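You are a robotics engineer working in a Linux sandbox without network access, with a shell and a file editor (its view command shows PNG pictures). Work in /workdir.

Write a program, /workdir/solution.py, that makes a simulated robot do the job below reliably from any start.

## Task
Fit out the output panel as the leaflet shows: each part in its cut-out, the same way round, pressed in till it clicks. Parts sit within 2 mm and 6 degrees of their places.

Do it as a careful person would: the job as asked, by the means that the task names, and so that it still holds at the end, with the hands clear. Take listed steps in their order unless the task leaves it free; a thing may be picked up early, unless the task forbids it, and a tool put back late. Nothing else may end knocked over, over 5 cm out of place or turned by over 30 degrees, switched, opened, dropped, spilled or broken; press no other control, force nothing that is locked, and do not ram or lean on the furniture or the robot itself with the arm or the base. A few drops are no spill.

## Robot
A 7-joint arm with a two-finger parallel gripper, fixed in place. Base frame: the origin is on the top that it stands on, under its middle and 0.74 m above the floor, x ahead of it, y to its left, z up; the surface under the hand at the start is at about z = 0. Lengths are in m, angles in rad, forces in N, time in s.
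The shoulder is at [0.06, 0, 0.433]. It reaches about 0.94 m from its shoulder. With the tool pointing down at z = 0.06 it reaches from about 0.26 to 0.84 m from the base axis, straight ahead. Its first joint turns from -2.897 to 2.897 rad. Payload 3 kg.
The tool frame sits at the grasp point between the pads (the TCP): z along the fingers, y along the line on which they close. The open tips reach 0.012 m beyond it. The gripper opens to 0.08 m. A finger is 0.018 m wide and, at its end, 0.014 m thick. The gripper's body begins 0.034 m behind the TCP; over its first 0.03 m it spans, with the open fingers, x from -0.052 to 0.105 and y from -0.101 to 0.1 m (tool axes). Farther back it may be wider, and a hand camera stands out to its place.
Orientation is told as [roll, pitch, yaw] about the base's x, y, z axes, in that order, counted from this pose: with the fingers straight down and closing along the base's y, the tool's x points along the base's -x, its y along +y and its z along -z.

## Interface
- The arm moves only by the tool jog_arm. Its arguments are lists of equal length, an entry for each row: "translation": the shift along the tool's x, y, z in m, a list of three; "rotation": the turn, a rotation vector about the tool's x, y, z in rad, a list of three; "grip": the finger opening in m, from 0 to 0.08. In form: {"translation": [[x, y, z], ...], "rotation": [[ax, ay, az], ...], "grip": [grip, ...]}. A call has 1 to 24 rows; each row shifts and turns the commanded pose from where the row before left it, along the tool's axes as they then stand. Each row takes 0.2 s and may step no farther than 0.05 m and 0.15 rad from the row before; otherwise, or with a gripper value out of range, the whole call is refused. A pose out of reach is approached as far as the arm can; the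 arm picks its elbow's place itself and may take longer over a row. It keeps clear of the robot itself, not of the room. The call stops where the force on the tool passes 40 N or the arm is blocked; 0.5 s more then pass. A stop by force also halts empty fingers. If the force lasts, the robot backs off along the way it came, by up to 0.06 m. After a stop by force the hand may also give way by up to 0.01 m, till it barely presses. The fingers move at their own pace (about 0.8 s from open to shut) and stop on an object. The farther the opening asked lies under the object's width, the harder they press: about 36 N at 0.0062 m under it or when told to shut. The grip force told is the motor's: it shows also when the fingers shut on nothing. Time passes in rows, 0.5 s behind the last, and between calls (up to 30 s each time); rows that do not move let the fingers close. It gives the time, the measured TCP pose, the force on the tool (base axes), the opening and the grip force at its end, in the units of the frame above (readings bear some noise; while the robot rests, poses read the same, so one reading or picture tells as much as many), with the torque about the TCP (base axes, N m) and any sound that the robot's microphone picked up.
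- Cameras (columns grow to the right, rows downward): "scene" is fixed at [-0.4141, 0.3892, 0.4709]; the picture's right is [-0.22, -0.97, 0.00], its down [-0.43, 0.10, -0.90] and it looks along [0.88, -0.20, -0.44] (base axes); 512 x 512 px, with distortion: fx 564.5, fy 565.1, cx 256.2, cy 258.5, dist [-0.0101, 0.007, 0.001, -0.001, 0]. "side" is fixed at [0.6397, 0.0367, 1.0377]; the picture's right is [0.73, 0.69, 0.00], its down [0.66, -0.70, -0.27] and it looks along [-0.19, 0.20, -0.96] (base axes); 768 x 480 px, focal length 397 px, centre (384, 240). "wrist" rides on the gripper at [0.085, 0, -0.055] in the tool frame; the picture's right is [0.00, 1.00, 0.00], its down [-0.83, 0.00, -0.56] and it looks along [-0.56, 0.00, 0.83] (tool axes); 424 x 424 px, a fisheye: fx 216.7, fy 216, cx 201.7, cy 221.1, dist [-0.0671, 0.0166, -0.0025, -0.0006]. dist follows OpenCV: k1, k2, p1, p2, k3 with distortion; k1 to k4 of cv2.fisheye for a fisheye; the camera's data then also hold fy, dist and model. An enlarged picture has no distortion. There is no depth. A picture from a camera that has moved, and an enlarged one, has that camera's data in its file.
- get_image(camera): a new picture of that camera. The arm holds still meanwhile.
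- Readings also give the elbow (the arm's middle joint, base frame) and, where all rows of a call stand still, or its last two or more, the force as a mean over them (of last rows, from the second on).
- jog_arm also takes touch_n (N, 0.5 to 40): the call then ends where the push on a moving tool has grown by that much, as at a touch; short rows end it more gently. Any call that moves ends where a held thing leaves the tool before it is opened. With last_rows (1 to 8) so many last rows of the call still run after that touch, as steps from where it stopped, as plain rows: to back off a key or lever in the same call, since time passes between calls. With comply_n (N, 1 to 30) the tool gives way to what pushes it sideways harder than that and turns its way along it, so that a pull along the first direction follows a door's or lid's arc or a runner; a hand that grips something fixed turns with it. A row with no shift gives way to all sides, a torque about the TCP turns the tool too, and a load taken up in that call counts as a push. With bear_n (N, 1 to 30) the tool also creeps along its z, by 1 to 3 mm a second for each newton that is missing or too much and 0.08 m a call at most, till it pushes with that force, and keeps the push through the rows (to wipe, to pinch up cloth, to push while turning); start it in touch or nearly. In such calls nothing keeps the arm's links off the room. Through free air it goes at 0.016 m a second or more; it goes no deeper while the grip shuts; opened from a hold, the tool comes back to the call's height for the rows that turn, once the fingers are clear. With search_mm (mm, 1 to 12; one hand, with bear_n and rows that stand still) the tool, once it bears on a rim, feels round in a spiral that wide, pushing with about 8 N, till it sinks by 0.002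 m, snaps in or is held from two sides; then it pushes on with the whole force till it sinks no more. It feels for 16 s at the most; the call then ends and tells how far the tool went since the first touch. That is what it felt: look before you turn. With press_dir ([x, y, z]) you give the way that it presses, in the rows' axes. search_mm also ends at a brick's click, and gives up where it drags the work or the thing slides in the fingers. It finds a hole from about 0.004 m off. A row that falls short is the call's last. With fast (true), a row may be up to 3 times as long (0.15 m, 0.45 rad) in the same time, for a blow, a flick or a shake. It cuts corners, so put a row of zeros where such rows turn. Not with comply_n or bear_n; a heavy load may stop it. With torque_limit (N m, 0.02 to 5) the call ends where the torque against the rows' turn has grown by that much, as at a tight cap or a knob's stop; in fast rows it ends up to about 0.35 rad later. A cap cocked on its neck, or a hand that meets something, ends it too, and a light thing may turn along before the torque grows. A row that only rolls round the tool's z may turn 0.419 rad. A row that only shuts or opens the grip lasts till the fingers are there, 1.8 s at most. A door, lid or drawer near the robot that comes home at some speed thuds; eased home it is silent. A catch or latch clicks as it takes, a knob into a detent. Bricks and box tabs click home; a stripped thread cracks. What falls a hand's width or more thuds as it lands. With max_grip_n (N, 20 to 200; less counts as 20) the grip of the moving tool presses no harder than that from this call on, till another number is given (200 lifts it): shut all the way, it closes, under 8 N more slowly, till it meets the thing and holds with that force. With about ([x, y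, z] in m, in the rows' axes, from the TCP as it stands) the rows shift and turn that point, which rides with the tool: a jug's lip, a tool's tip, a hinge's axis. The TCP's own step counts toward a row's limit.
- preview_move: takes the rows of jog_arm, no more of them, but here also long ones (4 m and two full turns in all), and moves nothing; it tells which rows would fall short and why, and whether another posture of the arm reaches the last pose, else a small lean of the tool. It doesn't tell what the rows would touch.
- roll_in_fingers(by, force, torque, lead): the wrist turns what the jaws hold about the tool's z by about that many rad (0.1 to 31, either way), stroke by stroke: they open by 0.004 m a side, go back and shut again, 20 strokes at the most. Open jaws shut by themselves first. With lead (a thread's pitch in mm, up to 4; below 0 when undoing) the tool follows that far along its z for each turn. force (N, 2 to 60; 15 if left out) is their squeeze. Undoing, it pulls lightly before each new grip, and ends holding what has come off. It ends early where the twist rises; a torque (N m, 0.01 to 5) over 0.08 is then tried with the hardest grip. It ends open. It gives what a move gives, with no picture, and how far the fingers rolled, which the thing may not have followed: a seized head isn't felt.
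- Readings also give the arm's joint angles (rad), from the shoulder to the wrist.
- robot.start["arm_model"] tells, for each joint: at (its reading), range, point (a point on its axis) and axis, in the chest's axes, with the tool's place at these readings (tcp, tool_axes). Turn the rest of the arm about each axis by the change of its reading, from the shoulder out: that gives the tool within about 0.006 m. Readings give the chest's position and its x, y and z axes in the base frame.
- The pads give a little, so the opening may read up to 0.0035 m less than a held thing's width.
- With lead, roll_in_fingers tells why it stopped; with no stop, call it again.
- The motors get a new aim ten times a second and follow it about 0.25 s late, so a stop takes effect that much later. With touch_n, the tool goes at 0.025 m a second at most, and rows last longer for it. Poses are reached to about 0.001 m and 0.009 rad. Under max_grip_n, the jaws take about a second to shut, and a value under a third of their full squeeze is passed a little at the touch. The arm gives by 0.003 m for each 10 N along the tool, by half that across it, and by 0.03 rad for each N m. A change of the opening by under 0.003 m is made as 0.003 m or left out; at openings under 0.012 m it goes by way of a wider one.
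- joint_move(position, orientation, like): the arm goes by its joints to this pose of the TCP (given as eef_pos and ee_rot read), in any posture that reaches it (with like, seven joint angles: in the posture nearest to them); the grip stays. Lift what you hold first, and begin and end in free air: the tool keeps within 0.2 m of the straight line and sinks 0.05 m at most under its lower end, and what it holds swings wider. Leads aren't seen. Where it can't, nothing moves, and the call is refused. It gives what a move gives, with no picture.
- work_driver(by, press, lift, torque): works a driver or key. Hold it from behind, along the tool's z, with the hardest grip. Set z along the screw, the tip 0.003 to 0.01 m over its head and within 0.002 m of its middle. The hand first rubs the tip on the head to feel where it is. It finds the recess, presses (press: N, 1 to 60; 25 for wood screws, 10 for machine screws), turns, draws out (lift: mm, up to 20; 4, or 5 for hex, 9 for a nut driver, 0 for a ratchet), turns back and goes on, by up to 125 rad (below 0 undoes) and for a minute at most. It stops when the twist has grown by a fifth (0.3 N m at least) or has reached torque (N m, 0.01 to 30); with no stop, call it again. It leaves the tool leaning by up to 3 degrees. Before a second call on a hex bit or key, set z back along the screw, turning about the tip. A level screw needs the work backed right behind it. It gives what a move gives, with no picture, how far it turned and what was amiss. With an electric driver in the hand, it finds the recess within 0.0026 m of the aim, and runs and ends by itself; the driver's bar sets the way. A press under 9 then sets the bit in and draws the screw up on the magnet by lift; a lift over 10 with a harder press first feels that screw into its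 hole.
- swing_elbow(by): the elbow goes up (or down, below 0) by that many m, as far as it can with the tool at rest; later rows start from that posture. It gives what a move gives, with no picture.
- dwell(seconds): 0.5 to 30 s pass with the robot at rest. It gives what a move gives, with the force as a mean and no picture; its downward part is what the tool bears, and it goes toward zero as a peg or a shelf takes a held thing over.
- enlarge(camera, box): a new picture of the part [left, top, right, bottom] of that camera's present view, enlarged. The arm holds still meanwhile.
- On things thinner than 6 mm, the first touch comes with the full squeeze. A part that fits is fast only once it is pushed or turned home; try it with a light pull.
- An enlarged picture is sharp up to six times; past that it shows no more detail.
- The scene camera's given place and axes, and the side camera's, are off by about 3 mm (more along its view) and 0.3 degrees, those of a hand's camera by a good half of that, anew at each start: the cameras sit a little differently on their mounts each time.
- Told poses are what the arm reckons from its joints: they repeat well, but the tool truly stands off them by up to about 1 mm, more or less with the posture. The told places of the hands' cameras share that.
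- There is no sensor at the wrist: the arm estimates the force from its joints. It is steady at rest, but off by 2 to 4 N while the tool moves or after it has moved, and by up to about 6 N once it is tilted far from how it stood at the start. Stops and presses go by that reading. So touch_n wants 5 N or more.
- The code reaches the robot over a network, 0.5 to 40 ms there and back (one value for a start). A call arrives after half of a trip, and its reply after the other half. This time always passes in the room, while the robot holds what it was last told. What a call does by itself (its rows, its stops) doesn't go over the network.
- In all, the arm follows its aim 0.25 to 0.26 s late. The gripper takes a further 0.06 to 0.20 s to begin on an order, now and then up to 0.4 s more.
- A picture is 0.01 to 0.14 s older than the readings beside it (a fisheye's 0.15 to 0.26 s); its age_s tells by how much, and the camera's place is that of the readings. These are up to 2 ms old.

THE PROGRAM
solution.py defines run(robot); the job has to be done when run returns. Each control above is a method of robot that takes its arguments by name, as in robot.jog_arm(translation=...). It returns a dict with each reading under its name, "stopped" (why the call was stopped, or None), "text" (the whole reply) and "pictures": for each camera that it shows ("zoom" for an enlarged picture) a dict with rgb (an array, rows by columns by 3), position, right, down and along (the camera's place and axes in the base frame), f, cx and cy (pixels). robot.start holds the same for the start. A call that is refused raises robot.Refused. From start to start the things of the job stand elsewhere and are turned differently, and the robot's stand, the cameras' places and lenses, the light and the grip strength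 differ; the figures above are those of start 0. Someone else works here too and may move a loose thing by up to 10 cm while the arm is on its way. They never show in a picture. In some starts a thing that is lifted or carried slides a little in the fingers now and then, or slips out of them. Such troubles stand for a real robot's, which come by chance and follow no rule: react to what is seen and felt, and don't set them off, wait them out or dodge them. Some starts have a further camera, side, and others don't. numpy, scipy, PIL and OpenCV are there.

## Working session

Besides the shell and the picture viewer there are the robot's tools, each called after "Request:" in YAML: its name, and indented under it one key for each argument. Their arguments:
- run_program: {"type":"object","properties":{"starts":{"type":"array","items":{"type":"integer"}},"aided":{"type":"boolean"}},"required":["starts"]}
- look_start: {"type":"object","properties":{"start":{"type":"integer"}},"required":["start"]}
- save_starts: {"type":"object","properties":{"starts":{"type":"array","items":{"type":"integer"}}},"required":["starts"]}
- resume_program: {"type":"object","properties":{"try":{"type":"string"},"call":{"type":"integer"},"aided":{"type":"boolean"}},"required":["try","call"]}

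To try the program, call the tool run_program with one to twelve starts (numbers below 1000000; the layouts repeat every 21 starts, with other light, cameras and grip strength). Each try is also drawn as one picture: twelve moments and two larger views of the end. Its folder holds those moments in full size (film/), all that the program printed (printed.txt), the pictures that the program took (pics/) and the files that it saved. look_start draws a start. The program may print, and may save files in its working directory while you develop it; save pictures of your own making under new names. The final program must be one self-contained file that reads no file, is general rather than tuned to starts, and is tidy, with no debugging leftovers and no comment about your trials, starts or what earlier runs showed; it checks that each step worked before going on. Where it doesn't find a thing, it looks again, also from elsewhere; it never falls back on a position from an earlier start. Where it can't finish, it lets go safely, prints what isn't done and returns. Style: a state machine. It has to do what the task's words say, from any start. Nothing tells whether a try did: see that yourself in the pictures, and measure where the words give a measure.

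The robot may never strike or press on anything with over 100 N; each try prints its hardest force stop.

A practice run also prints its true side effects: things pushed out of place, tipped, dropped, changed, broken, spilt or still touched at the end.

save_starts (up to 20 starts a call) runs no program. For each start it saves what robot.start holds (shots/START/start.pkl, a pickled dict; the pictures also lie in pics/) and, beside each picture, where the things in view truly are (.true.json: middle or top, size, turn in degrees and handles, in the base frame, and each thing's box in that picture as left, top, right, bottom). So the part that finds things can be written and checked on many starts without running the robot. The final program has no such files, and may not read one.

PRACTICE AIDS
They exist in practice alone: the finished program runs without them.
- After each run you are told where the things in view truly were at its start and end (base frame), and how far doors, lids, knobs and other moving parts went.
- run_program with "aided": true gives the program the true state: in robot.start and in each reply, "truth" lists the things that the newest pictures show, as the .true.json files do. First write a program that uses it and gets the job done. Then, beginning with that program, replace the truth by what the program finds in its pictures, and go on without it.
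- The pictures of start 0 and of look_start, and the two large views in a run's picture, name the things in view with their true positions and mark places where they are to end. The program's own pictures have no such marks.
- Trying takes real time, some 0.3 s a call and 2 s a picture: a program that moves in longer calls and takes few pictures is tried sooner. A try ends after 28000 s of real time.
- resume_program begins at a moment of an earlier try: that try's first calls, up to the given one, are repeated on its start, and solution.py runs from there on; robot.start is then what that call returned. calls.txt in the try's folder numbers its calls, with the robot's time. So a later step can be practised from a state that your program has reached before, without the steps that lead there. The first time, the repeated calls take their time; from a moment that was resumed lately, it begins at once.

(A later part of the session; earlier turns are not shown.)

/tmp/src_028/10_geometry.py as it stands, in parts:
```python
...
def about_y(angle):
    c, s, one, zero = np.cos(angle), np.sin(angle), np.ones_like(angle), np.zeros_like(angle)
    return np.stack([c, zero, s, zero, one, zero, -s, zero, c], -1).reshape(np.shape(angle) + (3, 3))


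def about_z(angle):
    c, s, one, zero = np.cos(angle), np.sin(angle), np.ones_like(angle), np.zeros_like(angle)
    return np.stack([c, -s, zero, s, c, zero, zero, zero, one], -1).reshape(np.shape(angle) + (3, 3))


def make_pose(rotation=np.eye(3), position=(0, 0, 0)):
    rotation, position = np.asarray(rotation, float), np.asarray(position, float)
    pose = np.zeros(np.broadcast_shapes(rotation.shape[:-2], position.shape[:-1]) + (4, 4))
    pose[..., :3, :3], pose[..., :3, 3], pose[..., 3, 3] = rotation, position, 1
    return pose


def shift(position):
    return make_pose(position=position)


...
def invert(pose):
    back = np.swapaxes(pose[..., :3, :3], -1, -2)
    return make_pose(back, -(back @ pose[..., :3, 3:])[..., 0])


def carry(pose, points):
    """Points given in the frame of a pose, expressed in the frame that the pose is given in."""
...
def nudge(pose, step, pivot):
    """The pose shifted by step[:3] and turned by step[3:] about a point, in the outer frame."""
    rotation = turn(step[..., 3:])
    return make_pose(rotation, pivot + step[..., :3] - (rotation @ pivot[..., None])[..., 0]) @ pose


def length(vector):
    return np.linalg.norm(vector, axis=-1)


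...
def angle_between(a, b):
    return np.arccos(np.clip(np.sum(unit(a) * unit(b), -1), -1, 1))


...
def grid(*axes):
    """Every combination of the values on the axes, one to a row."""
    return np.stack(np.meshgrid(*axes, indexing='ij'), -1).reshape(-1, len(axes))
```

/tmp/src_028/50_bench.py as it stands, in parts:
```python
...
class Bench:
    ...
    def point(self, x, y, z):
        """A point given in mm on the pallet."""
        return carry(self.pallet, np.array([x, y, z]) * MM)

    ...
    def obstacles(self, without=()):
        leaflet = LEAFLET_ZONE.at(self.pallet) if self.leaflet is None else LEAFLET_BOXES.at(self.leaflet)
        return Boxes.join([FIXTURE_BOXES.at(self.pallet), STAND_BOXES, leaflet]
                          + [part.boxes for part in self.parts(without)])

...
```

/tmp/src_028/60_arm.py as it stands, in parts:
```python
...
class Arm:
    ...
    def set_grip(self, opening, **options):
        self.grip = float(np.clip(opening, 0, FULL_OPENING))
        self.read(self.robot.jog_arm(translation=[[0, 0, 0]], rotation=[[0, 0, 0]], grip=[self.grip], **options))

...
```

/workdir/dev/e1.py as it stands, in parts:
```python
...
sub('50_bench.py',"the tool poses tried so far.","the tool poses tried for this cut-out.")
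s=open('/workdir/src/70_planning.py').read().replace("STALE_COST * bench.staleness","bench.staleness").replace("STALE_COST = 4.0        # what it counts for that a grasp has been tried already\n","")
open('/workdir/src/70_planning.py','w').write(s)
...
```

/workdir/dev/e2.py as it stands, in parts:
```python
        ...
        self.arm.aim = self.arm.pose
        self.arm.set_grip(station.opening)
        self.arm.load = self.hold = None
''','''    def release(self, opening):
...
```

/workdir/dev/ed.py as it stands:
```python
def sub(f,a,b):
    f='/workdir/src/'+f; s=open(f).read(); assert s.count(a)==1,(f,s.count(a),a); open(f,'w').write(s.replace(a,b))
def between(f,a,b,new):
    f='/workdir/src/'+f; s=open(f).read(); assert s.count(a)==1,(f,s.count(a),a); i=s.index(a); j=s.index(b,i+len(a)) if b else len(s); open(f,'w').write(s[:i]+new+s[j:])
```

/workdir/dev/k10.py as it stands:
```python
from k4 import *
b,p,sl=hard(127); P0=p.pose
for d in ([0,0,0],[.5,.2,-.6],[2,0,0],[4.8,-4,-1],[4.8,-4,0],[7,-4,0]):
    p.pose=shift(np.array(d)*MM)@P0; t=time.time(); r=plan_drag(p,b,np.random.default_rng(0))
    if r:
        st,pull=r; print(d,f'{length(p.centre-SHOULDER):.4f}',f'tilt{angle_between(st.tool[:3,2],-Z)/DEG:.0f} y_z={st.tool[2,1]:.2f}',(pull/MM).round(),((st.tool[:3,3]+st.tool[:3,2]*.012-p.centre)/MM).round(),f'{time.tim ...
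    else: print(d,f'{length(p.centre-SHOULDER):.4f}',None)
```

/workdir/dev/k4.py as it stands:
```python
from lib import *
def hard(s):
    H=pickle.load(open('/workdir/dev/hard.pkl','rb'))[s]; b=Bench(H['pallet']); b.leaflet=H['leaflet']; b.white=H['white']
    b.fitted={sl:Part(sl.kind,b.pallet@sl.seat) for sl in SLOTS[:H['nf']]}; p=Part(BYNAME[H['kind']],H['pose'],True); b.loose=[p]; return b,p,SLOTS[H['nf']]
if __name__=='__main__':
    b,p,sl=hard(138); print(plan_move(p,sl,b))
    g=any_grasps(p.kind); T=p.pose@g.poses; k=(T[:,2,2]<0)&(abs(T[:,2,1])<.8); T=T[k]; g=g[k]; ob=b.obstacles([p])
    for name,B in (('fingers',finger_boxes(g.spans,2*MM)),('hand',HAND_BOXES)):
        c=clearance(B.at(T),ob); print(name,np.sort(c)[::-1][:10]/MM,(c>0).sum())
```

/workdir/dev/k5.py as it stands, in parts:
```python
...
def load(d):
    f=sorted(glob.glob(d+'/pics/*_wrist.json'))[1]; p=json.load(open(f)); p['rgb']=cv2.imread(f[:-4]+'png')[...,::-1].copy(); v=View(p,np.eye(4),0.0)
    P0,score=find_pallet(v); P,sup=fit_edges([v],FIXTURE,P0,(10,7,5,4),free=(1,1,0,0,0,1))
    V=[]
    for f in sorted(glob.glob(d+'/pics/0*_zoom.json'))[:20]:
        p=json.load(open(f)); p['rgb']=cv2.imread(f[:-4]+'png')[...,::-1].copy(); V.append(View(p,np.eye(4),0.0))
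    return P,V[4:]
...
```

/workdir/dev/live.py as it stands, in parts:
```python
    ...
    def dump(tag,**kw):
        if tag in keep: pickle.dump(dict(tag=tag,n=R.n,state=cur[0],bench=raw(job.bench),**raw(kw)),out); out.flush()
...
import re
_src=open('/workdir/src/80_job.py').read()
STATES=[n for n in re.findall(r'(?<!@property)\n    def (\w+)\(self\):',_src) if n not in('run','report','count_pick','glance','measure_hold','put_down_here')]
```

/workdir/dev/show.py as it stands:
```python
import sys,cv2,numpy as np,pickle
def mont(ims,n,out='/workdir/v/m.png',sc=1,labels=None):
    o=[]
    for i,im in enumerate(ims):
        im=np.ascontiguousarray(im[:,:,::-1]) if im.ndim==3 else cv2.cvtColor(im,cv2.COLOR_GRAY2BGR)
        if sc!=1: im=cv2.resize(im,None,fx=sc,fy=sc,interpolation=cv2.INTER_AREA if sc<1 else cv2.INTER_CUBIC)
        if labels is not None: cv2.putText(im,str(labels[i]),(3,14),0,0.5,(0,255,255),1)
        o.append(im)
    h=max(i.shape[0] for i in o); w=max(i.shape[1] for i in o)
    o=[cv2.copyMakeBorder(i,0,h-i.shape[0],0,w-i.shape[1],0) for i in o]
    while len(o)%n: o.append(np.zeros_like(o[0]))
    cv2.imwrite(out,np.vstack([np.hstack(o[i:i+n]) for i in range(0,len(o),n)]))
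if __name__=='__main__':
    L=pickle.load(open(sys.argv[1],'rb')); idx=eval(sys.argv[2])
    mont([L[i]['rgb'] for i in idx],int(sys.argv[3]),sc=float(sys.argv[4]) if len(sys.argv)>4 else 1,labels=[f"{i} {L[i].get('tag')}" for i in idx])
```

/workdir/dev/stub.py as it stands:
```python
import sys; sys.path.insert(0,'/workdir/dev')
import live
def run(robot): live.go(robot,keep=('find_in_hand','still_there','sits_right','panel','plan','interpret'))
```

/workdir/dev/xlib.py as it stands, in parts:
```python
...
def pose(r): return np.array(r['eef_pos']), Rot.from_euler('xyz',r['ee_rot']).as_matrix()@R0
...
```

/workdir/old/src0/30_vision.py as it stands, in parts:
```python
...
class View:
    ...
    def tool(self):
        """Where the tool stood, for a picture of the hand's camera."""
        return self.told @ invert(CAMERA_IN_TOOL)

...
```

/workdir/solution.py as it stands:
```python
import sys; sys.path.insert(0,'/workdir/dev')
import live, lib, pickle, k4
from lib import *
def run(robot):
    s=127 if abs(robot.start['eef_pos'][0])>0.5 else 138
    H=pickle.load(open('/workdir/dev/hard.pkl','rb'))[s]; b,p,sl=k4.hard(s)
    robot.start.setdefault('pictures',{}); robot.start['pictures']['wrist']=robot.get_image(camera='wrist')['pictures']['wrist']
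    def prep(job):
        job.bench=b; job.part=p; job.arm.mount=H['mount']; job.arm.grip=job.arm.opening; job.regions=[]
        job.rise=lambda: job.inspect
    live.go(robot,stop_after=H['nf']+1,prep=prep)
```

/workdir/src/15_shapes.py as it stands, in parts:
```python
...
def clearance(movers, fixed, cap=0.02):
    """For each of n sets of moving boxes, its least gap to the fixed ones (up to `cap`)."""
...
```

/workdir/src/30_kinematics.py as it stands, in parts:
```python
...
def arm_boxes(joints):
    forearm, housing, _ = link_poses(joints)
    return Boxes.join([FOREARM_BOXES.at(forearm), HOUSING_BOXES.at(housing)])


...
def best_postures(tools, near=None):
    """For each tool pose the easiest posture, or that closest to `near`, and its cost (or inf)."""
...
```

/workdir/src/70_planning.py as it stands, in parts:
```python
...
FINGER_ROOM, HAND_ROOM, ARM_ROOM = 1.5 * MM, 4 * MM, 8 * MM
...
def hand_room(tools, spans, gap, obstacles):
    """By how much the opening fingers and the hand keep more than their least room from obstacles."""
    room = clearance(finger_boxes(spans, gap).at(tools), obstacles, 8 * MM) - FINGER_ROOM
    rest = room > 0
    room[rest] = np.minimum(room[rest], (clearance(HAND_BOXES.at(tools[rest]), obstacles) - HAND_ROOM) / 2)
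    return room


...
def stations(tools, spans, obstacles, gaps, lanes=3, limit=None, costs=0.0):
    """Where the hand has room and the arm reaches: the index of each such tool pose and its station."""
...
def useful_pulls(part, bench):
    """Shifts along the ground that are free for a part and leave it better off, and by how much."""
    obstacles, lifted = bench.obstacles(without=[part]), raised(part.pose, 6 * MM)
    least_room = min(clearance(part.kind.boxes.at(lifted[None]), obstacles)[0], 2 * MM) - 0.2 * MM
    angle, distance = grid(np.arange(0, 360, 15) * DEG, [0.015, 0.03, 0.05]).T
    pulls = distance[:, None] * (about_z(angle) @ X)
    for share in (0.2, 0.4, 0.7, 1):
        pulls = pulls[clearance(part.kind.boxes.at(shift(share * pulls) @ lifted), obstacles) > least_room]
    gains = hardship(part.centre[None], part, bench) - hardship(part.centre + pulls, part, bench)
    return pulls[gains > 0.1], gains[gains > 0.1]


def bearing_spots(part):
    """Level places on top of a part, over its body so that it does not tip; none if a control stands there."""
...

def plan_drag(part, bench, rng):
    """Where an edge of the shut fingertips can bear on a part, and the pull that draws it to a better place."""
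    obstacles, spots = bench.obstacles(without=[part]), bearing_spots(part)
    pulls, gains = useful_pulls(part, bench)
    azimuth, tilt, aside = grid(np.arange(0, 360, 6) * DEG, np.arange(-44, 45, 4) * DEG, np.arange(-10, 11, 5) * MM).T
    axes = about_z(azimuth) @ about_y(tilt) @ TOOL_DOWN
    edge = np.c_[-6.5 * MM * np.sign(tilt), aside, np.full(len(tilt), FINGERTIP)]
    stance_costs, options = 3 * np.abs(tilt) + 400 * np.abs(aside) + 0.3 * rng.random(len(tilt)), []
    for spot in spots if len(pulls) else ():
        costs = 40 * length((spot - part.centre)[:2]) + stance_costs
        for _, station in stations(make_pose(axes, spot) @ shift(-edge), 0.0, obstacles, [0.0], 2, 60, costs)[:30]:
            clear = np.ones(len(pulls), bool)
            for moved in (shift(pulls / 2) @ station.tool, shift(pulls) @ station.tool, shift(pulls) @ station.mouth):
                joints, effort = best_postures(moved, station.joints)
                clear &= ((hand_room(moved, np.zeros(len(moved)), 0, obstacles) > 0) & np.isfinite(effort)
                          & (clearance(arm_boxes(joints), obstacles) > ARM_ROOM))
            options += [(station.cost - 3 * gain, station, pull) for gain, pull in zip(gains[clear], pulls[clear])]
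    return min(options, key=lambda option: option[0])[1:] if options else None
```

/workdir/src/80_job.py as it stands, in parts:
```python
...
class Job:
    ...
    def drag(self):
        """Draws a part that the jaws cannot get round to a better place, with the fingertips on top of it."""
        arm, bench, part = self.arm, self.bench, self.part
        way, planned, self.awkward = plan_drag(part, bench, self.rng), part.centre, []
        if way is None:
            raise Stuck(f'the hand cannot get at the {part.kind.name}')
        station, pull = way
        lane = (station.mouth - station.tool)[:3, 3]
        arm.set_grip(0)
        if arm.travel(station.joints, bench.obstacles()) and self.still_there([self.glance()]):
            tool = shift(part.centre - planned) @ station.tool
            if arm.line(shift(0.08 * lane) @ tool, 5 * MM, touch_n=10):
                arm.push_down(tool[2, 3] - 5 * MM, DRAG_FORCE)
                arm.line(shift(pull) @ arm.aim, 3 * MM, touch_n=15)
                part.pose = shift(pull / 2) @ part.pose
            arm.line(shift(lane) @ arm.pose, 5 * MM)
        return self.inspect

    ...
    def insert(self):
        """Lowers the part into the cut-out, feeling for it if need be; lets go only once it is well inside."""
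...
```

```bash
cd /workdir/dev; export OMP_NUM_THREADS=1 OPENBLAS_NUM_THREADS=1; python - <<'E'
from ed import *
between('70_planning.py','def plan_drag(',None,'''def plan_drag(part, bench, rng):
    """Where the fingertips can bear on a part, and the pull that draws it to a better place; or None.

    The tips stand a little apart, so that a round part does not roll out from under them.
    """
    obstacles, (pulls, gains) = bench.obstacles(without=[part]), useful_pulls(part, bench)
    azimuth, tilt, aside = grid(np.arange(0, 360, 5) * DEG, np.arange(-44, 45, 4) * DEG, [0, -14 * MM, 14 * MM]).T
    edge = np.c_[-6.5 * MM * np.sign(tilt), aside, np.full(len(tilt), FINGERTIP)]
    stances = make_pose(about_z(azimuth) @ about_y(tilt) @ TOOL_DOWN) @ shift(-edge)
    stance_costs, options = 3 * np.abs(tilt) + 4 * (aside != 0) + 0.3 * rng.random(len(tilt)), []
    for spot in bearing_spots(part) if len(pulls) else ():
        costs = stance_costs + 40 * length((spot - part.centre)[:2])
        for _, station in stations(shift(spot) @ stances, 7 * MM, obstacles, [0.0], 2, 60, costs)[:30]:
            clear = np.ones(len(pulls), bool)
            for moved in (shift(pulls / 2) @ station.tool, shift(pulls) @ station.tool, shift(pulls) @ station.mouth):
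                joints, effort = best_postures(moved, station.joints)
                clear &= ((hand_room(moved, np.full(len(moved), station.opening), 0, obstacles) > 0)
                          & np.isfinite(effort) & (clearance(arm_boxes(joints), obstacles) > ARM_ROOM))
            options += [(station.cost - 3 * gain, station, pull) for gain, pull in zip(gains[clear], pulls[clear])]
    return min(options, key=lambda option: option[0])[1:] if options else None
''')
sub('80_job.py',"""        arm.set_grip(0)
        if arm.travel""","""        arm.set_grip(station.opening)
        if arm.travel""")
sub('70_planning.py','return pulls[gains > 0.1], gains[gains > 0.1]','return pulls[gains > 0], gains[gains > 0]')
E
python k10.py; cat > k12.py <<'E'
from k4 import *
b,p,sl=hard(127); P0=p.pose.copy(); c0=p.centre
for x,y,yaw in ((338.7,143.8,8),(337,151.6,16),(323,163,20),(306,170,25),(306,170,10)):
    p.pose=nudge(P0,np.r_[b.point(x,y,0)[:2]-c0[:2],0,0,0,yaw*DEG],c0); r=plan_drag(p,b,np.random.default_rng(0))
    print(x,y,r and (round(angle_between(r[0].tool[:3,2],-Z)/DEG),(carry(invert(r[0].tool),p.centre)/MM).round(1),(p.pose[:3,2]@r[0].tool[:3,:3]).round(2),(r[1]/MM).round()))
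E
python k12.py
```

```text
[0, 0, 0] 0.9479 tilt40 y_z=0.00 [-48.  13.   0.] [-2.  4. 11.] 1s
[0.5, 0.2, -0.6] 0.9487 tilt40 y_z=0.00 [-48.  13.   0.] [-2.  4. 11.] 1s
[2, 0, 0] 0.9496 tilt40 y_z=0.00 [-50.   0.   0.] [-2.  4. 11.] 1s
[4.8, -4, -1] 0.9510 tilt40 y_z=0.00 [-43.  25.   0.] [-16.  10.  11.] 1s
[4.8, -4, 0] 0.9505 tilt40 y_z=0.00 [-43.  25.   0.] [-16.  10.  11.] 1s
[7, -4, 0] 0.9524 tilt40 y_z=0.00 [-48.  13.   0.] [-15.  11.  11.] 1s
338.7 143.8 (40, array([-8.6, 18.1, 19.2]), array([-0.46, -0.74, -0.49]), array([-48.,  13.,   0.]))
337 151.6 (40, array([-8. , 17.4, 19.8]), array([-0.58, -0.57, -0.59]), array([-50.,   0.,   0.]))
323 163 (36, array([-7.7, 17.7, 19.6]), array([-0.57, -0.65, -0.51]), array([-50.,   0.,   0.]))
306 170 (36, array([-7.5,  3.4, 19.8]), array([-0.61, -0.58, -0.54]), array([-48., -13.,   0.]))
306 170 (40, array([-8.8,  4.3, 19.1]), array([-0.43, -0.77, -0.47]), array([-48., -13.,   0.]))
```

Request:
resume_program:
  try: "029_start127"
  call: 515

```text
start 127: the program ran to its end; ended at 743 s after 143 calls; force stops 0; side effects: none; picture: runs/035_start127/film.png
truly, at the start (base frame, m): mains outlet middle [0.25, 0.319, 0.025], turned 55.0 degrees; mains outlet middle [0.167, 0.274, 0.028], turned 178.0 degrees; volt meter middle [0.752, 0.072, 0.027], turned 106.0 degrees; charging module middle [0.637, 0.031, 0.01], turned 172.0 degrees; rocker switch middle [0.711, 0.334, 0.017], turned 97.0 degrees; reset breaker middle [0.834, 0.058, 0.017], turned -158.0 degrees; pilot lamp middle [0.788, 0.348, 0.008], turned 82.0 degrees; panel leaflet middle [0.515, 0.459, 0.133], turned 0.0 degrees; output panel middle [0.505, 0.19, 0.042], turned 0.0 degrees; output panel pallet middle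 [0.505, 0.19, 0.023], turned 0.0 degrees
truly, at the end (base frame, m): mains outlet middle [0.473, 0.187, 0.038], turned 0.0 degrees; mains outlet middle [0.415, 0.187, 0.038], turned 0.0 degrees; volt meter middle [0.541, 0.212, 0.039], turned 0.0 degrees; charging module middle [0.541, 0.164, 0.037], turned 0.0 degrees; rocker switch middle [0.603, 0.21, 0.041], turned 0.0 degrees; reset breaker middle [0.834, 0.058, 0.017], turned -158.0 degrees; pilot lamp middle [0.614, 0.163, 0.041], turned 150.0 degrees; output panel middle [0.505, 0.189, 0.042], turned 0.0 degrees; output panel pallet middle [0.505, 0.19, 0.023], turned 0.0 degrees; panel leaflet middle [0.515, 0.459, 0.133], turned 0.0 degrees
Fitted: pilot lamp
Not fitted: reset breaker
DRAG DRAG lamT86 slid(-4,1,20|0.9) lamF1 real=169
```

```bash
cd /workdir; grep -E "^==|found|drag tilt|move T" runs/035_start127/log.txt | cut -c1-190 | head -16; sed -n '668,680p' runs/022_start85/calls.txt; python - <<'E'
import sys; sys.path.insert(0,'/workdir/dev')
import pickle,os
os.chdir('/workdir/dev')
from lib import *
H=pickle.load(open('hard.pkl','rb')); print(H[127].keys())
f=open('../runs/022_start85/rec.pkl','rb'); L=[]; V=None
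while True:
    try: r=pickle.load(f)
    except EOFError: break
    if r['tag']=='plan': L.append(r)
    if r['tag']=='interpret': V=r['views'][0][1]
print(V.keys()); r=L[-1]; b=r['bench']
mount=invert(V['tool']@CAMERA_IN_TOOL)@V['pose']; print(mount.round(4))
H[85]=dict(pallet=b['pallet'],leaflet=b['leaflet'],white=b['white'],nf=5,kind='pilot lamp',pose=r['part'][2],mount=mount); pickle.dump(H,open('hard.pkl','wb'))
E
sed -i "s/    s=127 if .*/    s=85/" solution.py
```

```text
== inspect real=0 #0 lamp(338.2,136.2,8.4 t85)
     found 3 views ['lamp(338.7,136.1,8.0 t85)'] left [] 0.6s
== plan real=9 #9 lamp(338.7,136.1,8.0 t85)
== drag real=12 #9 lamp(338.7,136.1,8.0 t85)
     drag tilt 40 part in tool [-8.5  3.8 19.3] axis [-0.48 -0.71 -0.51] pull [-48.  13.   0.] axis [-0.98 -0.16  0.08]
== inspect real=27 #19 lamp(314.4,142.6,7.9 t85)
     found 3 views ['lamp(310.2,160.4,7.8 t84)'] left [] 0.3s
== plan real=37 #30 lamp(310.2,160.4,7.8 t84)
== drag real=40 #30 lamp(310.2,160.4,7.8 t84)
     drag tilt 36 part in tool [-6.5  1.  20.6] axis [-0.75 -0.05 -0.66] pull [-50.   0.   0.] axis [-0.47 -0.88  0.1 ]
== inspect real=59 #42 lamp(285.6,159.7,7.7 t84)
     found 3 views ['lamp(281.9,164.9,8.1 t86)'] left [] 0.3s
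== plan real=69 #53 lamp(281.9,164.9,8.1 t86)
== reach real=70 #53 lamp(281.9,164.9,8.1 t86)
     move T86 w=17 open=47 at=[-4.  7. 29.] tw=30 tilt 21->61 lean 4 to [ 121. -105.   14.] cost 16.1+4.3 lane=[-0.  0.  1.]
== grip real=76 #61 lamp(281.8,165.2,7.7 t86)
668 705.5 s dwell
669 705.5 s enlarge
670 708.5 s joint_move
671 709.5 s dwell
672 709.5 s enlarge
673 712.4 s joint_move
674 713.4 s dwell
675 713.4 s enlarge
676 719.7 s jog_arm
dict_keys(['pallet', 'leaflet', 'white', 'mount', 'nf', 'kind', 'pose'])
dict_keys(['rgb', 'opening', 'told', 'pose', 'tool', 'focal', 'middle', 'fisheye', 'size', '_tones'])
[[ 1.     0.     0.001  0.002]
 [-0.     1.    -0.003 -0.001]
 [-0.001  0.003  1.    -0.003]
 [ 0.     0.     0.     1.   ]]
```

Request:
resume_program:
  try: "022_start85"
  call: 675

```text
start 85: the program ran to its end; ended at 868 s after 91 calls; force stops 0; side effects: none; picture: runs/036_start85/film.png
truly, at the start (base frame, m): mains outlet middle [0.25, 0.319, 0.025], turned 55.0 degrees; mains outlet middle [0.167, 0.274, 0.028], turned 178.0 degrees; volt meter middle [0.752, 0.072, 0.027], turned 106.0 degrees; charging module middle [0.637, 0.031, 0.01], turned 172.0 degrees; rocker switch middle [0.711, 0.334, 0.017], turned 97.0 degrees; reset breaker middle [0.834, 0.058, 0.017], turned -158.0 degrees; pilot lamp middle [0.788, 0.348, 0.008], turned 82.0 degrees; output panel middle [0.505, 0.19, 0.042], turned 0.0 degrees; output panel pallet middle [0.505, 0.19, 0.023], turned 0.0 degrees; panel leaflet middle [0.515, 0.459, 0.133], turned 0.0 degrees
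truly, at the end (base frame, m): mains outlet middle [0.473, 0.188, 0.038], turned 0.0 degrees; mains outlet middle [0.415, 0.188, 0.038], turned 0.0 degrees; volt meter middle [0.541, 0.212, 0.039], turned 0.0 degrees; charging module middle [0.541, 0.164, 0.037], turned 0.0 degrees; rocker switch middle [0.603, 0.209, 0.04], turned 0.0 degrees; reset breaker middle [0.834, 0.058, 0.017], turned -158.0 degrees; pilot lamp middle [0.85, 0.339, 0.008], turned 108.0 degrees; panel leaflet middle [0.515, 0.459, 0.133], turned 0.0 degrees; output panel middle [0.505, 0.19, 0.042], turned 0.0 degrees; output panel pallet middle [0.505, 0.19, 0.023], turned 0.0 degrees
Cannot go on: the hand cannot get at the pilot lamp
Not fitted: pilot lamp, reset breaker
DRAG DRAG DRAG DRAG DRAG EXC LET_GO real=132
```

```bash
cd /workdir; grep -E "^==|found|drag tilt|move T|jog_arm" runs/036_start85/log.txt | cut -c1-175 | head -70; head -c 400 solution.py
```

```text
== inspect real=0 #0 lamp(343.0,132.2,7.4 t86)
     found 3 views ['lamp(343.1,132.1,7.5 t85)'] left [] 0.5s
== plan real=9 #9 lamp(343.1,132.1,7.5 t85)
== drag real=12 #9 lamp(343.1,132.1,7.5 t85)
     drag tilt 36 part in tool [-7.2  2.9 20.1] axis [-0.64 -0.52 -0.57] pull [-7. 13.  0.] axis [-0.99 -0.06  0.09]
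  #10 jog_arm t=732.7 real=13+3.4 {'n': 1, 'g': 0.007} [0.8178, 0.3292, 0.1077] F=[0.1, 0.8, 0.7] op=0.0074 {'mean force': [0.08, 0.81, 0.73]}
  #14 jog_arm t=739.2 real=19+1.9 {'touch_n': 10, 'n': 12, 'g': 0.007} [0.841, 0.3211, 0.0336] F=[3.0, 3.4, 1.0] op=0.0074 
  #15 jog_arm t=740.1 real=21+0.7 {'n': 1, 'g': 0.007} [0.8402, 0.3213, 0.0316] F=[1.5, 3.7, 1.1] op=0.0074 
  #16 jog_arm t=740.8 real=22+0.6 {'n': 1, 'g': 0.007} [0.841, 0.321, 0.0309] F=[0.7, 3.5, 2.8] op=0.0074 
  #17 jog_arm t=741.5 real=23+0.7 {'n': 1, 'g': 0.007} [0.8415, 0.3213, 0.0306] F=[-0.7, 2.1, 6.1] op=0.0077 
  #18 jog_arm t=742.2 real=23+0.7 {'n': 1, 'g': 0.007} [0.8416, 0.321, 0.0306] F=[-0.3, 3.0, 7.6] op=0.0077 
  #19 jog_arm t=744.2 real=24+2.2 {'touch_n': 15, 'n': 5, 'g': 0.007} [0.8343, 0.3334, 0.0296] F=[3.1, 1.2, 5.5] op=0.0062 
  #20 jog_arm t=747.3 real=26+2.2 {'n': 13, 'g': 0.007} [0.8337, 0.3337, 0.0895] F=[1.7, 2.8, -0.9] op=0.0062 
== inspect real=28 #20 lamp(339.4,138.8,7.5 t85)
     found 3 views ['lamp(342.8,128.8,7.2 t86)'] left [] 0.2s
== plan real=38 #29 lamp(342.8,128.8,7.2 t86)
== drag real=41 #29 lamp(342.8,128.8,7.2 t86)
     drag tilt 40 part in tool [-10.7  19.1  17.3] axis [-0.17 -0.95 -0.24] pull [-48.  13.   0.] axis [-0.97  0.23  0.08]
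  #30 jog_arm t=764.1 real=42+2.6 {'n': 1, 'g': 0.007} [0.8363, 0.2993, 0.1077] F=[1.9, 2.9, 0.1] op=0.0062 {'mean force': [1.91, 2.92, 0.1]}
  #34 jog_arm t=769.4 real=46+1.9 {'touch_n': 10, 'n': 12, 'g': 0.007} [0.8288, 0.3266, 0.0332] F=[2.4, 3.7, 1.5] op=0.0062 
  #35 jog_arm t=770.1 real=48+0.5 {'n': 1, 'g': 0.007} [0.829, 0.3264, 0.032] F=[3.0, 4.0, 1.4] op=0.0062 
  #36 jog_arm t=770.8 real=49+0.6 {'n': 1, 'g': 0.007} [0.8295, 0.3266, 0.0311] F=[2.0, 3.3, 3.0] op=0.0062 
  #37 jog_arm t=771.5 real=49+0.7 {'n': 1, 'g': 0.007} [0.8296, 0.3265, 0.0306] F=[-0.4, 4.6, 6.5] op=0.0059 
  #38 jog_arm t=775.4 real=50+3.3 {'touch_n': 15, 'n': 17, 'g': 0.007} [0.7816, 0.3384, 0.0273] F=[5.0, 2.5, -0.6] op=0.0062 
  #39 jog_arm t=778.5 real=53+1.9 {'n': 13, 'g': 0.007} [0.7809, 0.338, 0.0881] F=[2.5, 3.2, -0.3] op=0.0062 
== inspect real=55 #39 lamp(319.1,135.5,7.2 t86)
     found 3 views ['lamp(343.8,128.7,7.3 t85)'] left [] 0.3s
== plan real=67 #50 lamp(343.8,128.7,7.3 t85)
== drag real=70 #50 lamp(343.8,128.7,7.3 t85)
     drag tilt 36 part in tool [-8.6  4.6 18.9] axis [-0.46 -0.77 -0.45] pull [-7. 13.  0.] axis [-0.96  0.26  0.09]
  #51 jog_arm t=799.3 real=71+2.7 {'n': 1, 'g': 0.007} [0.7833, 0.2861, 0.1564] F=[0.4, 2.2, -0.8] op=0.0062 {'mean force': [0.44, 2.19, -0.78]}
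  #55 jog_arm t=808.0 real=78+1.8 {'touch_n': 10, 'n': 12, 'g': 0.007} [0.8415, 0.3198, 0.0324] F=[1.9, 2.6, 2.9] op=0.0062 
  #56 jog_arm t=808.7 real=80+0.5 {'n': 1, 'g': 0.007} [0.8414, 0.3199, 0.0312] F=[2.0, 2.6, 1.4] op=0.0062 
  #57 jog_arm t=809.5 real=80+0.5 {'n': 1, 'g': 0.007} [0.8425, 0.3201, 0.0311] F=[1.4, 3.5, 3.1] op=0.0062 
  #58 jog_arm t=810.2 real=81+0.7 {'n': 1, 'g': 0.007} [0.8431, 0.321, 0.0306] F=[0.1, 3.8, 7.1] op=0.0062 
  #59 jog_arm t=811.7 real=81+1.4 {'touch_n': 15, 'n': 5, 'g': 0.007} [0.8355, 0.3332, 0.0301] F=[3.3, 2.1, 4.9] op=0.0062 
  #60 jog_arm t=814.8 real=83+2.3 {'n': 13, 'g': 0.007} [0.8349, 0.3338, 0.091] F=[1.5, 2.4, -0.6] op=0.0062 
== inspect real=85 #60 lamp(340.3,135.1,7.3 t85)
     found 3 views ['lamp(345.0,132.8,7.2 t86)'] left [] 0.3s
== plan real=96 #69 lamp(345.0,132.8,7.2 t86)
== drag real=99 #69 lamp(345.0,132.8,7.2 t86)
     drag tilt 36 part in tool [-8.1  4.1 19.2] axis [-0.54 -0.69 -0.49] pull [-11.  11.   0.] axis [-0.97  0.24  0.08]
  #70 jog_arm t=833.9 real=100+2.8 {'n': 1, 'g': 0.007} [0.8444, 0.1455, 0.1564] F=[1.7, 3.6, -1.1] op=0.0062 {'mean force': [1.66, 3.62, -1.1]}
  #74 jog_arm t=841.1 real=106+1.8 {'touch_n': 10, 'n': 12, 'g': 0.007} [0.8427, 0.3239, 0.0333] F=[1.7, 2.3, 1.6] op=0.0062 
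  #75 jog_arm t=841.8 real=108+0.5 {'n': 1, 'g': 0.007} [0.8428, 0.3235, 0.0314] F=[1.4, 2.0, 1.8] op=0.0062 
  #76 jog_arm t=842.5 real=108+0.6 {'n': 1, 'g': 0.007} [0.8433, 0.3247, 0.0309] F=[2.1, 2.1, 4.5] op=0.0062 
  #77 jog_arm t=843.2 real=109+0.7 {'n': 1, 'g': 0.007} [0.8439, 0.3248, 0.0308] F=[-0.1, 2.9, 5.7] op=0.0062 
  #78 jog_arm t=843.9 real=109+0.7 {'n': 1, 'g': 0.007} [0.844, 0.3249, 0.0307] F=[0.6, 3.0, 6.9] op=0.0062 
  #79 jog_arm t=845.6 real=110+1.7 {'touch_n': 15, 'n': 6, 'g': 0.007} [0.8333, 0.3343, 0.0291] F=[3.6, 1.1, 5.2] op=0.0062 
  #80 jog_arm t=848.7 real=112+2.1 {'n': 13, 'g': 0.007} [0.8329, 0.3337, 0.0897] F=[2.7, 1.5, -0.4] op=0.0062 
== inspect real=114 #80 lamp(339.8,138.1,7.2 t86)
     found 3 views ['lamp(345.0,149.8,7.1 t85)'] left [] 0.3s
== plan real=123 #89 lamp(345.0,149.8,7.1 t85)
== drag real=127 #89 lamp(345.0,149.8,7.1 t85)
== let_go real=128 #89 lamp(345.0,149.8,7.1 t85)
  #90 jog_arm t=868.4 real=128+4.1 {'touch_n': 10, 'n': 12, 'g': 0.007} [0.8362, 0.2974, 0.1672] F=[2.4, 3.2, -0.6] op=0.0062 
import sys; sys.path.insert(0,'/workdir/dev')
import live, lib, pickle, k4
from lib import *
def run(robot):
    s=85
    H=pickle.load(open('/workdir/dev/hard.pkl','rb'))[s]; b,p,sl=k4.hard(s)
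    robot.start.setdefault('pictures',{}); robot.start['pictures']['wrist']=robot.get_image(camera='wrist')['pictures']['wrist']
    def prep(job):
        job.bench=b; job.part=p; job.arm.mount=H['mount'];
```

```bash
cd /workdir/dev; export OMP_NUM_THREADS=1 OPENBLAS_NUM_THREADS=1; sed -n '/def plan(self)/,/def glance/p' ../src/80_job.py; cat p4.py; (time python p4.py "list(R)") 2>&1 | tail -n 28 | cut -c1-150; cp stub.py ../solution.py
```

```text
    def plan(self):
        """Plans to fit the part or to stand it up; if it is hemmed in, turns to a neighbour first."""
        bench, part, slot = self.bench, self.part, self.slot
        self.count_pick()
        self.move = plan_move(part, slot, bench)
        if self.move:
            return self.reach
        if bench.tried:
            bench.tried = []
            return self.plan
        self.awkward.append(part.centre)
        others = [other for other in bench.loose if length(other.centre - self.awkward[0]) < 0.12
                  and all(length(other.centre - point) > 8 * MM for point in self.awkward)]
        self.part = min(others or bench.loose, key=lambda other: length(other.centre - self.awkward[0]))
        return self.inspect if others else self.drag

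    def drag(self):
        """Draws a part that the jaws cannot get round to a better place, with the fingertips on top of it."""
        arm, bench, part = self.arm, self.bench, self.part
        way, planned, self.awkward = plan_drag(part, bench, self.rng), part.centre, []
        if way is None:
            raise Stuck(f'the hand cannot get at the {part.kind.name}')
        station, pull = way
        lane = (station.mouth - station.tool)[:3, 3]
        arm.set_grip(station.opening)
        if arm.travel(station.joints, bench.obstacles()) and self.still_there([self.glance()]):
            tool = shift(part.centre - planned) @ station.tool
            if arm.line(shift(0.08 * lane) @ tool, 5 * MM, touch_n=10):
                arm.push_down(tool[2, 3] - 5 * MM, DRAG_FORCE)
                arm.line(shift(pull) @ arm.aim, 3 * MM, touch_n=15)
                part.pose = shift(pull / 2) @ part.pose
            arm.line(shift(lane) @ arm.pose, 5 * MM)
        return self.inspect

    def glance(self):
from lib import *
R=pickle.load(open('poses.pkl','rb'))
def settle(kind,goal):
    up=goal[2,:3]
    if up[2]>0.9: return make_pose(about_z(np.arctan2(goal[1,0],goal[0,0])),goal[:3,3]*[1,1,0]+Z*carry(goal,kind.shape.corners)[:,2].min())
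    return goal
for s in eval(sys.argv[1]):
    D=data(s); b=Bench(D['pallet']); b.leaflet=D['leaflet']; b.loose=[Part(BYNAME[t['name']],p,True) for (t,V),p in zip(D['parts'],R[s])]
    b.loose.sort(key=lambda p:KINDS.index(p.kind)); out=[]; t0=time.time()
    for part,slot in zip(list(b.loose),SLOTS):
        txt=f'{part.kind.name.split()[-1][:3]}{part.tilt/DEG:.0f}:'
        for step in range(4):
            m=plan_move(part,slot,b)
            if m and m.placing.slot: txt+=f'F{m.cost:.0f}'; break
            if not m: txt+='NONE!!!!'; break
            m.goal=m.placing.goal; m.place=m.placing.station; G=invert(m.goal)@m.place.tool; tw=pose_gap(part.pose@G,m.pick.tool)[1]/DEG
            txt+=('ax' if abs(G[2,1])>.5 else '')+(f'tw{tw:.0f}' if tw>1 else '')+f'>{angle_between(m.goal[:3,2],Z)/DEG:.0f}'+('^' if carry(m.goal,part.kind.shape.corners)[:,2].min()>.008 else '')+f'({m.pick.cost:.0f},{m.place.cost%10:.0f}) '
            part.pose=settle(part.kind,m.goal)
        out.append(txt); b.loose.remove(part); b.fitted[slot]=Part(slot.kind,b.pallet@slot.seat)
    print(s,' | '.join(out),round(time.time()-t0),flush=True)
1 out31:>0(0,1) F2 | out0:F4 | met1:F2 | mod83:>0(1,1) F2 | swi0:F3 | lam86:ax>86(6,4) >0(4,1) F2 | bre55:>0(3,1) F2 3
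2 out0:F3 | out0:F3 | met1:F2 | mod180:>90(4,2) >0(1,1) F2 | swi170:tw17>90^(11,1) >0(1,2) F2 | lam85:>85(5,3) >0(5,1) F2 | bre84:tw30>4^(14,6) F2 9
3 out25:>0(0,1) F2 | out0:F4 | met34:>0(0,1) F2 | mod180:>90(4,2) >0(1,1) F2 | swi85:>0(0,1) F2 | lam48:>0(4,1) F2 | bre83:>0(3,2) F2 4
4 out0:F2 | out0:F2 | met82:>82(0,3) >0(1,1) F2 | mod83:>0(4,1) F2 | swi0:F2 | lam86:ax>86(6,4) tw7>0^(4,4) F2 | bre83:>4^(3,8) F2 5
6 out0:F2 | out0:F4 | met1:F2 | mod83:tw30>0(13,2) F2 | swi84:tw15>4(8,3) F2 | lam85:ax>85(4,4) tw6>0^(6,2) F2 | bre85:ax>85(9,3) >0(5,1) F2 8
7 out26:>0(0,1) F2 | out0:F2 | met1:F2 | mod47:>0(0,1) F2 | swi84:axtw16>84(13,4) >0(0,1) F2 | lam85:tw45>0^(21,4) F2 | bre85:tw45>0(21,1) F2 7
8 out0:F2 | out82:>0(0,1) F2 | met27:tw7>0(1,1) F2 | mod84:>0(4,1) F2 | swi133:>90^(1,1) >4(1,3) F2 | lam85:tw5>4^(4,8) F2 | bre83:tw6>0(4,1) F2 5
9 out0:F2 | out0:F2 | met1:F2 | mod83:>8(2,5) F2 | swi85:ax>85(6,3) >0(1,2) F2 | lam85:tw15>4^(13,4) F2 | bre82:axtw7>82(12,3) >0(4,2) F2 6
10 out0:F2 | out0:>0(0,1) F2 | met31:>0(0,1) F2 | mod83:>0(3,2) F2 | swi84:ax>84(6,3) >0(0,1) F2 | lam85:ax>85(5,3) tw4>0(5,2) F2 | bre84:tw15>0(9,2) 
11 out3:F2 | out1:>0(0,1) F2 | met1:F2 | mod83:tw15>0(10,1) F2 | swi85:>0(1,1) F2 | lam80:tw5>0(4,2) F2 | bre85:ax>85(12,4) >0^(3,2) F2 4
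12 out1:F2 | out24:tw7>0(6,1) F2 | met1:F2 | mod94:ax>94(2,3) tw7>4(4,3) F2 | swi170:>90(3,1) >0(1,2) F2 | lam51:>0(4,1) F2 | bre85:ax>85(9,3) tw5>0^(
13 out0:F3 | out0:>0(0,1) F2 | met1:F2 | mod48:>0(0,1) F2 | swi72:tw46>0(17,1) F2 | lam52:>0(3,1) F2 | bre84:>0(3,2) F2 3
14 out82:tw15>0(7,1) F2 | out0:F3 | met1:F2 | mod89:>0(1,1) F2 | swi0:F4 | lam85:ax>85(5,4) tw6>0^(6,2) F2 | bre84:>0(2,1) F2 4
15 out0:F2 | out82:tw15>4(7,3) F2 | met0:F2 | mod180:>90(4,2) >0(1,1) F2 | swi85:>0(1,2) F2 | lam86:>4^(4,7) F2 | bre85:ax>85(9,3) tw5>0^(4,2) F2 8
16 out0:F2 | out0:F4 | met1:F2 | mod180:>90(2,3) >4(1,3) F2 | swi0:F2 | lam86:>4^(4,7) F2 | bre85:tw17>4^(10,9) F2 5
17 out0:F2 | out0:F2 | met83:>0(0,2) F2 | mod180:tw15>90(10,2) >0(1,1) F2 | swi39:>0(0,1) F2 | lam87:tw3>0^(6,2) F2 | bre129:>90(2,1) >0^(3,2) F2 7
18 out0:F3 | out0:F5 | met38:>0(0,1) F2 | mod180:>180(2,3) >90(1,2) >0(1,1) F2 | swi0:F2 | lam86:axtw30>86(19,3) >0(5,1) F2 | bre85:axtw5>85(13,3) >0(
19 out0:F4 | out0:>0(0,1) F2 | met82:>82(0,3) >0(1,1) F2 | mod81:>0(1,2) F2 | swi1:F3 | lam85:axtw16>85(9,4) >0(5,2) F2 | bre85:ax>85(9,3) >0^(3,1) F2
20 out0:F2 | out0:>0(0,1) F2 | met1:F2 | mod81:>0(1,2) F2 | swi85:>0(1,2) F2 | lam86:tw7>8^(4,1) F2 | bre54:>0(3,1) F2 3
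21 out39:>0(0,1) F2 | out82:>0(2,1) F2 | met83:>15(0,8) F2 | mod89:>0(0,1) F2 | swi0:F2 | lam85:tw31>0^(16,2) F2 | bre54:>0(2,2) F2 4

real	1m58.304s
user	1m51.067s
sys	0m7.038s
```

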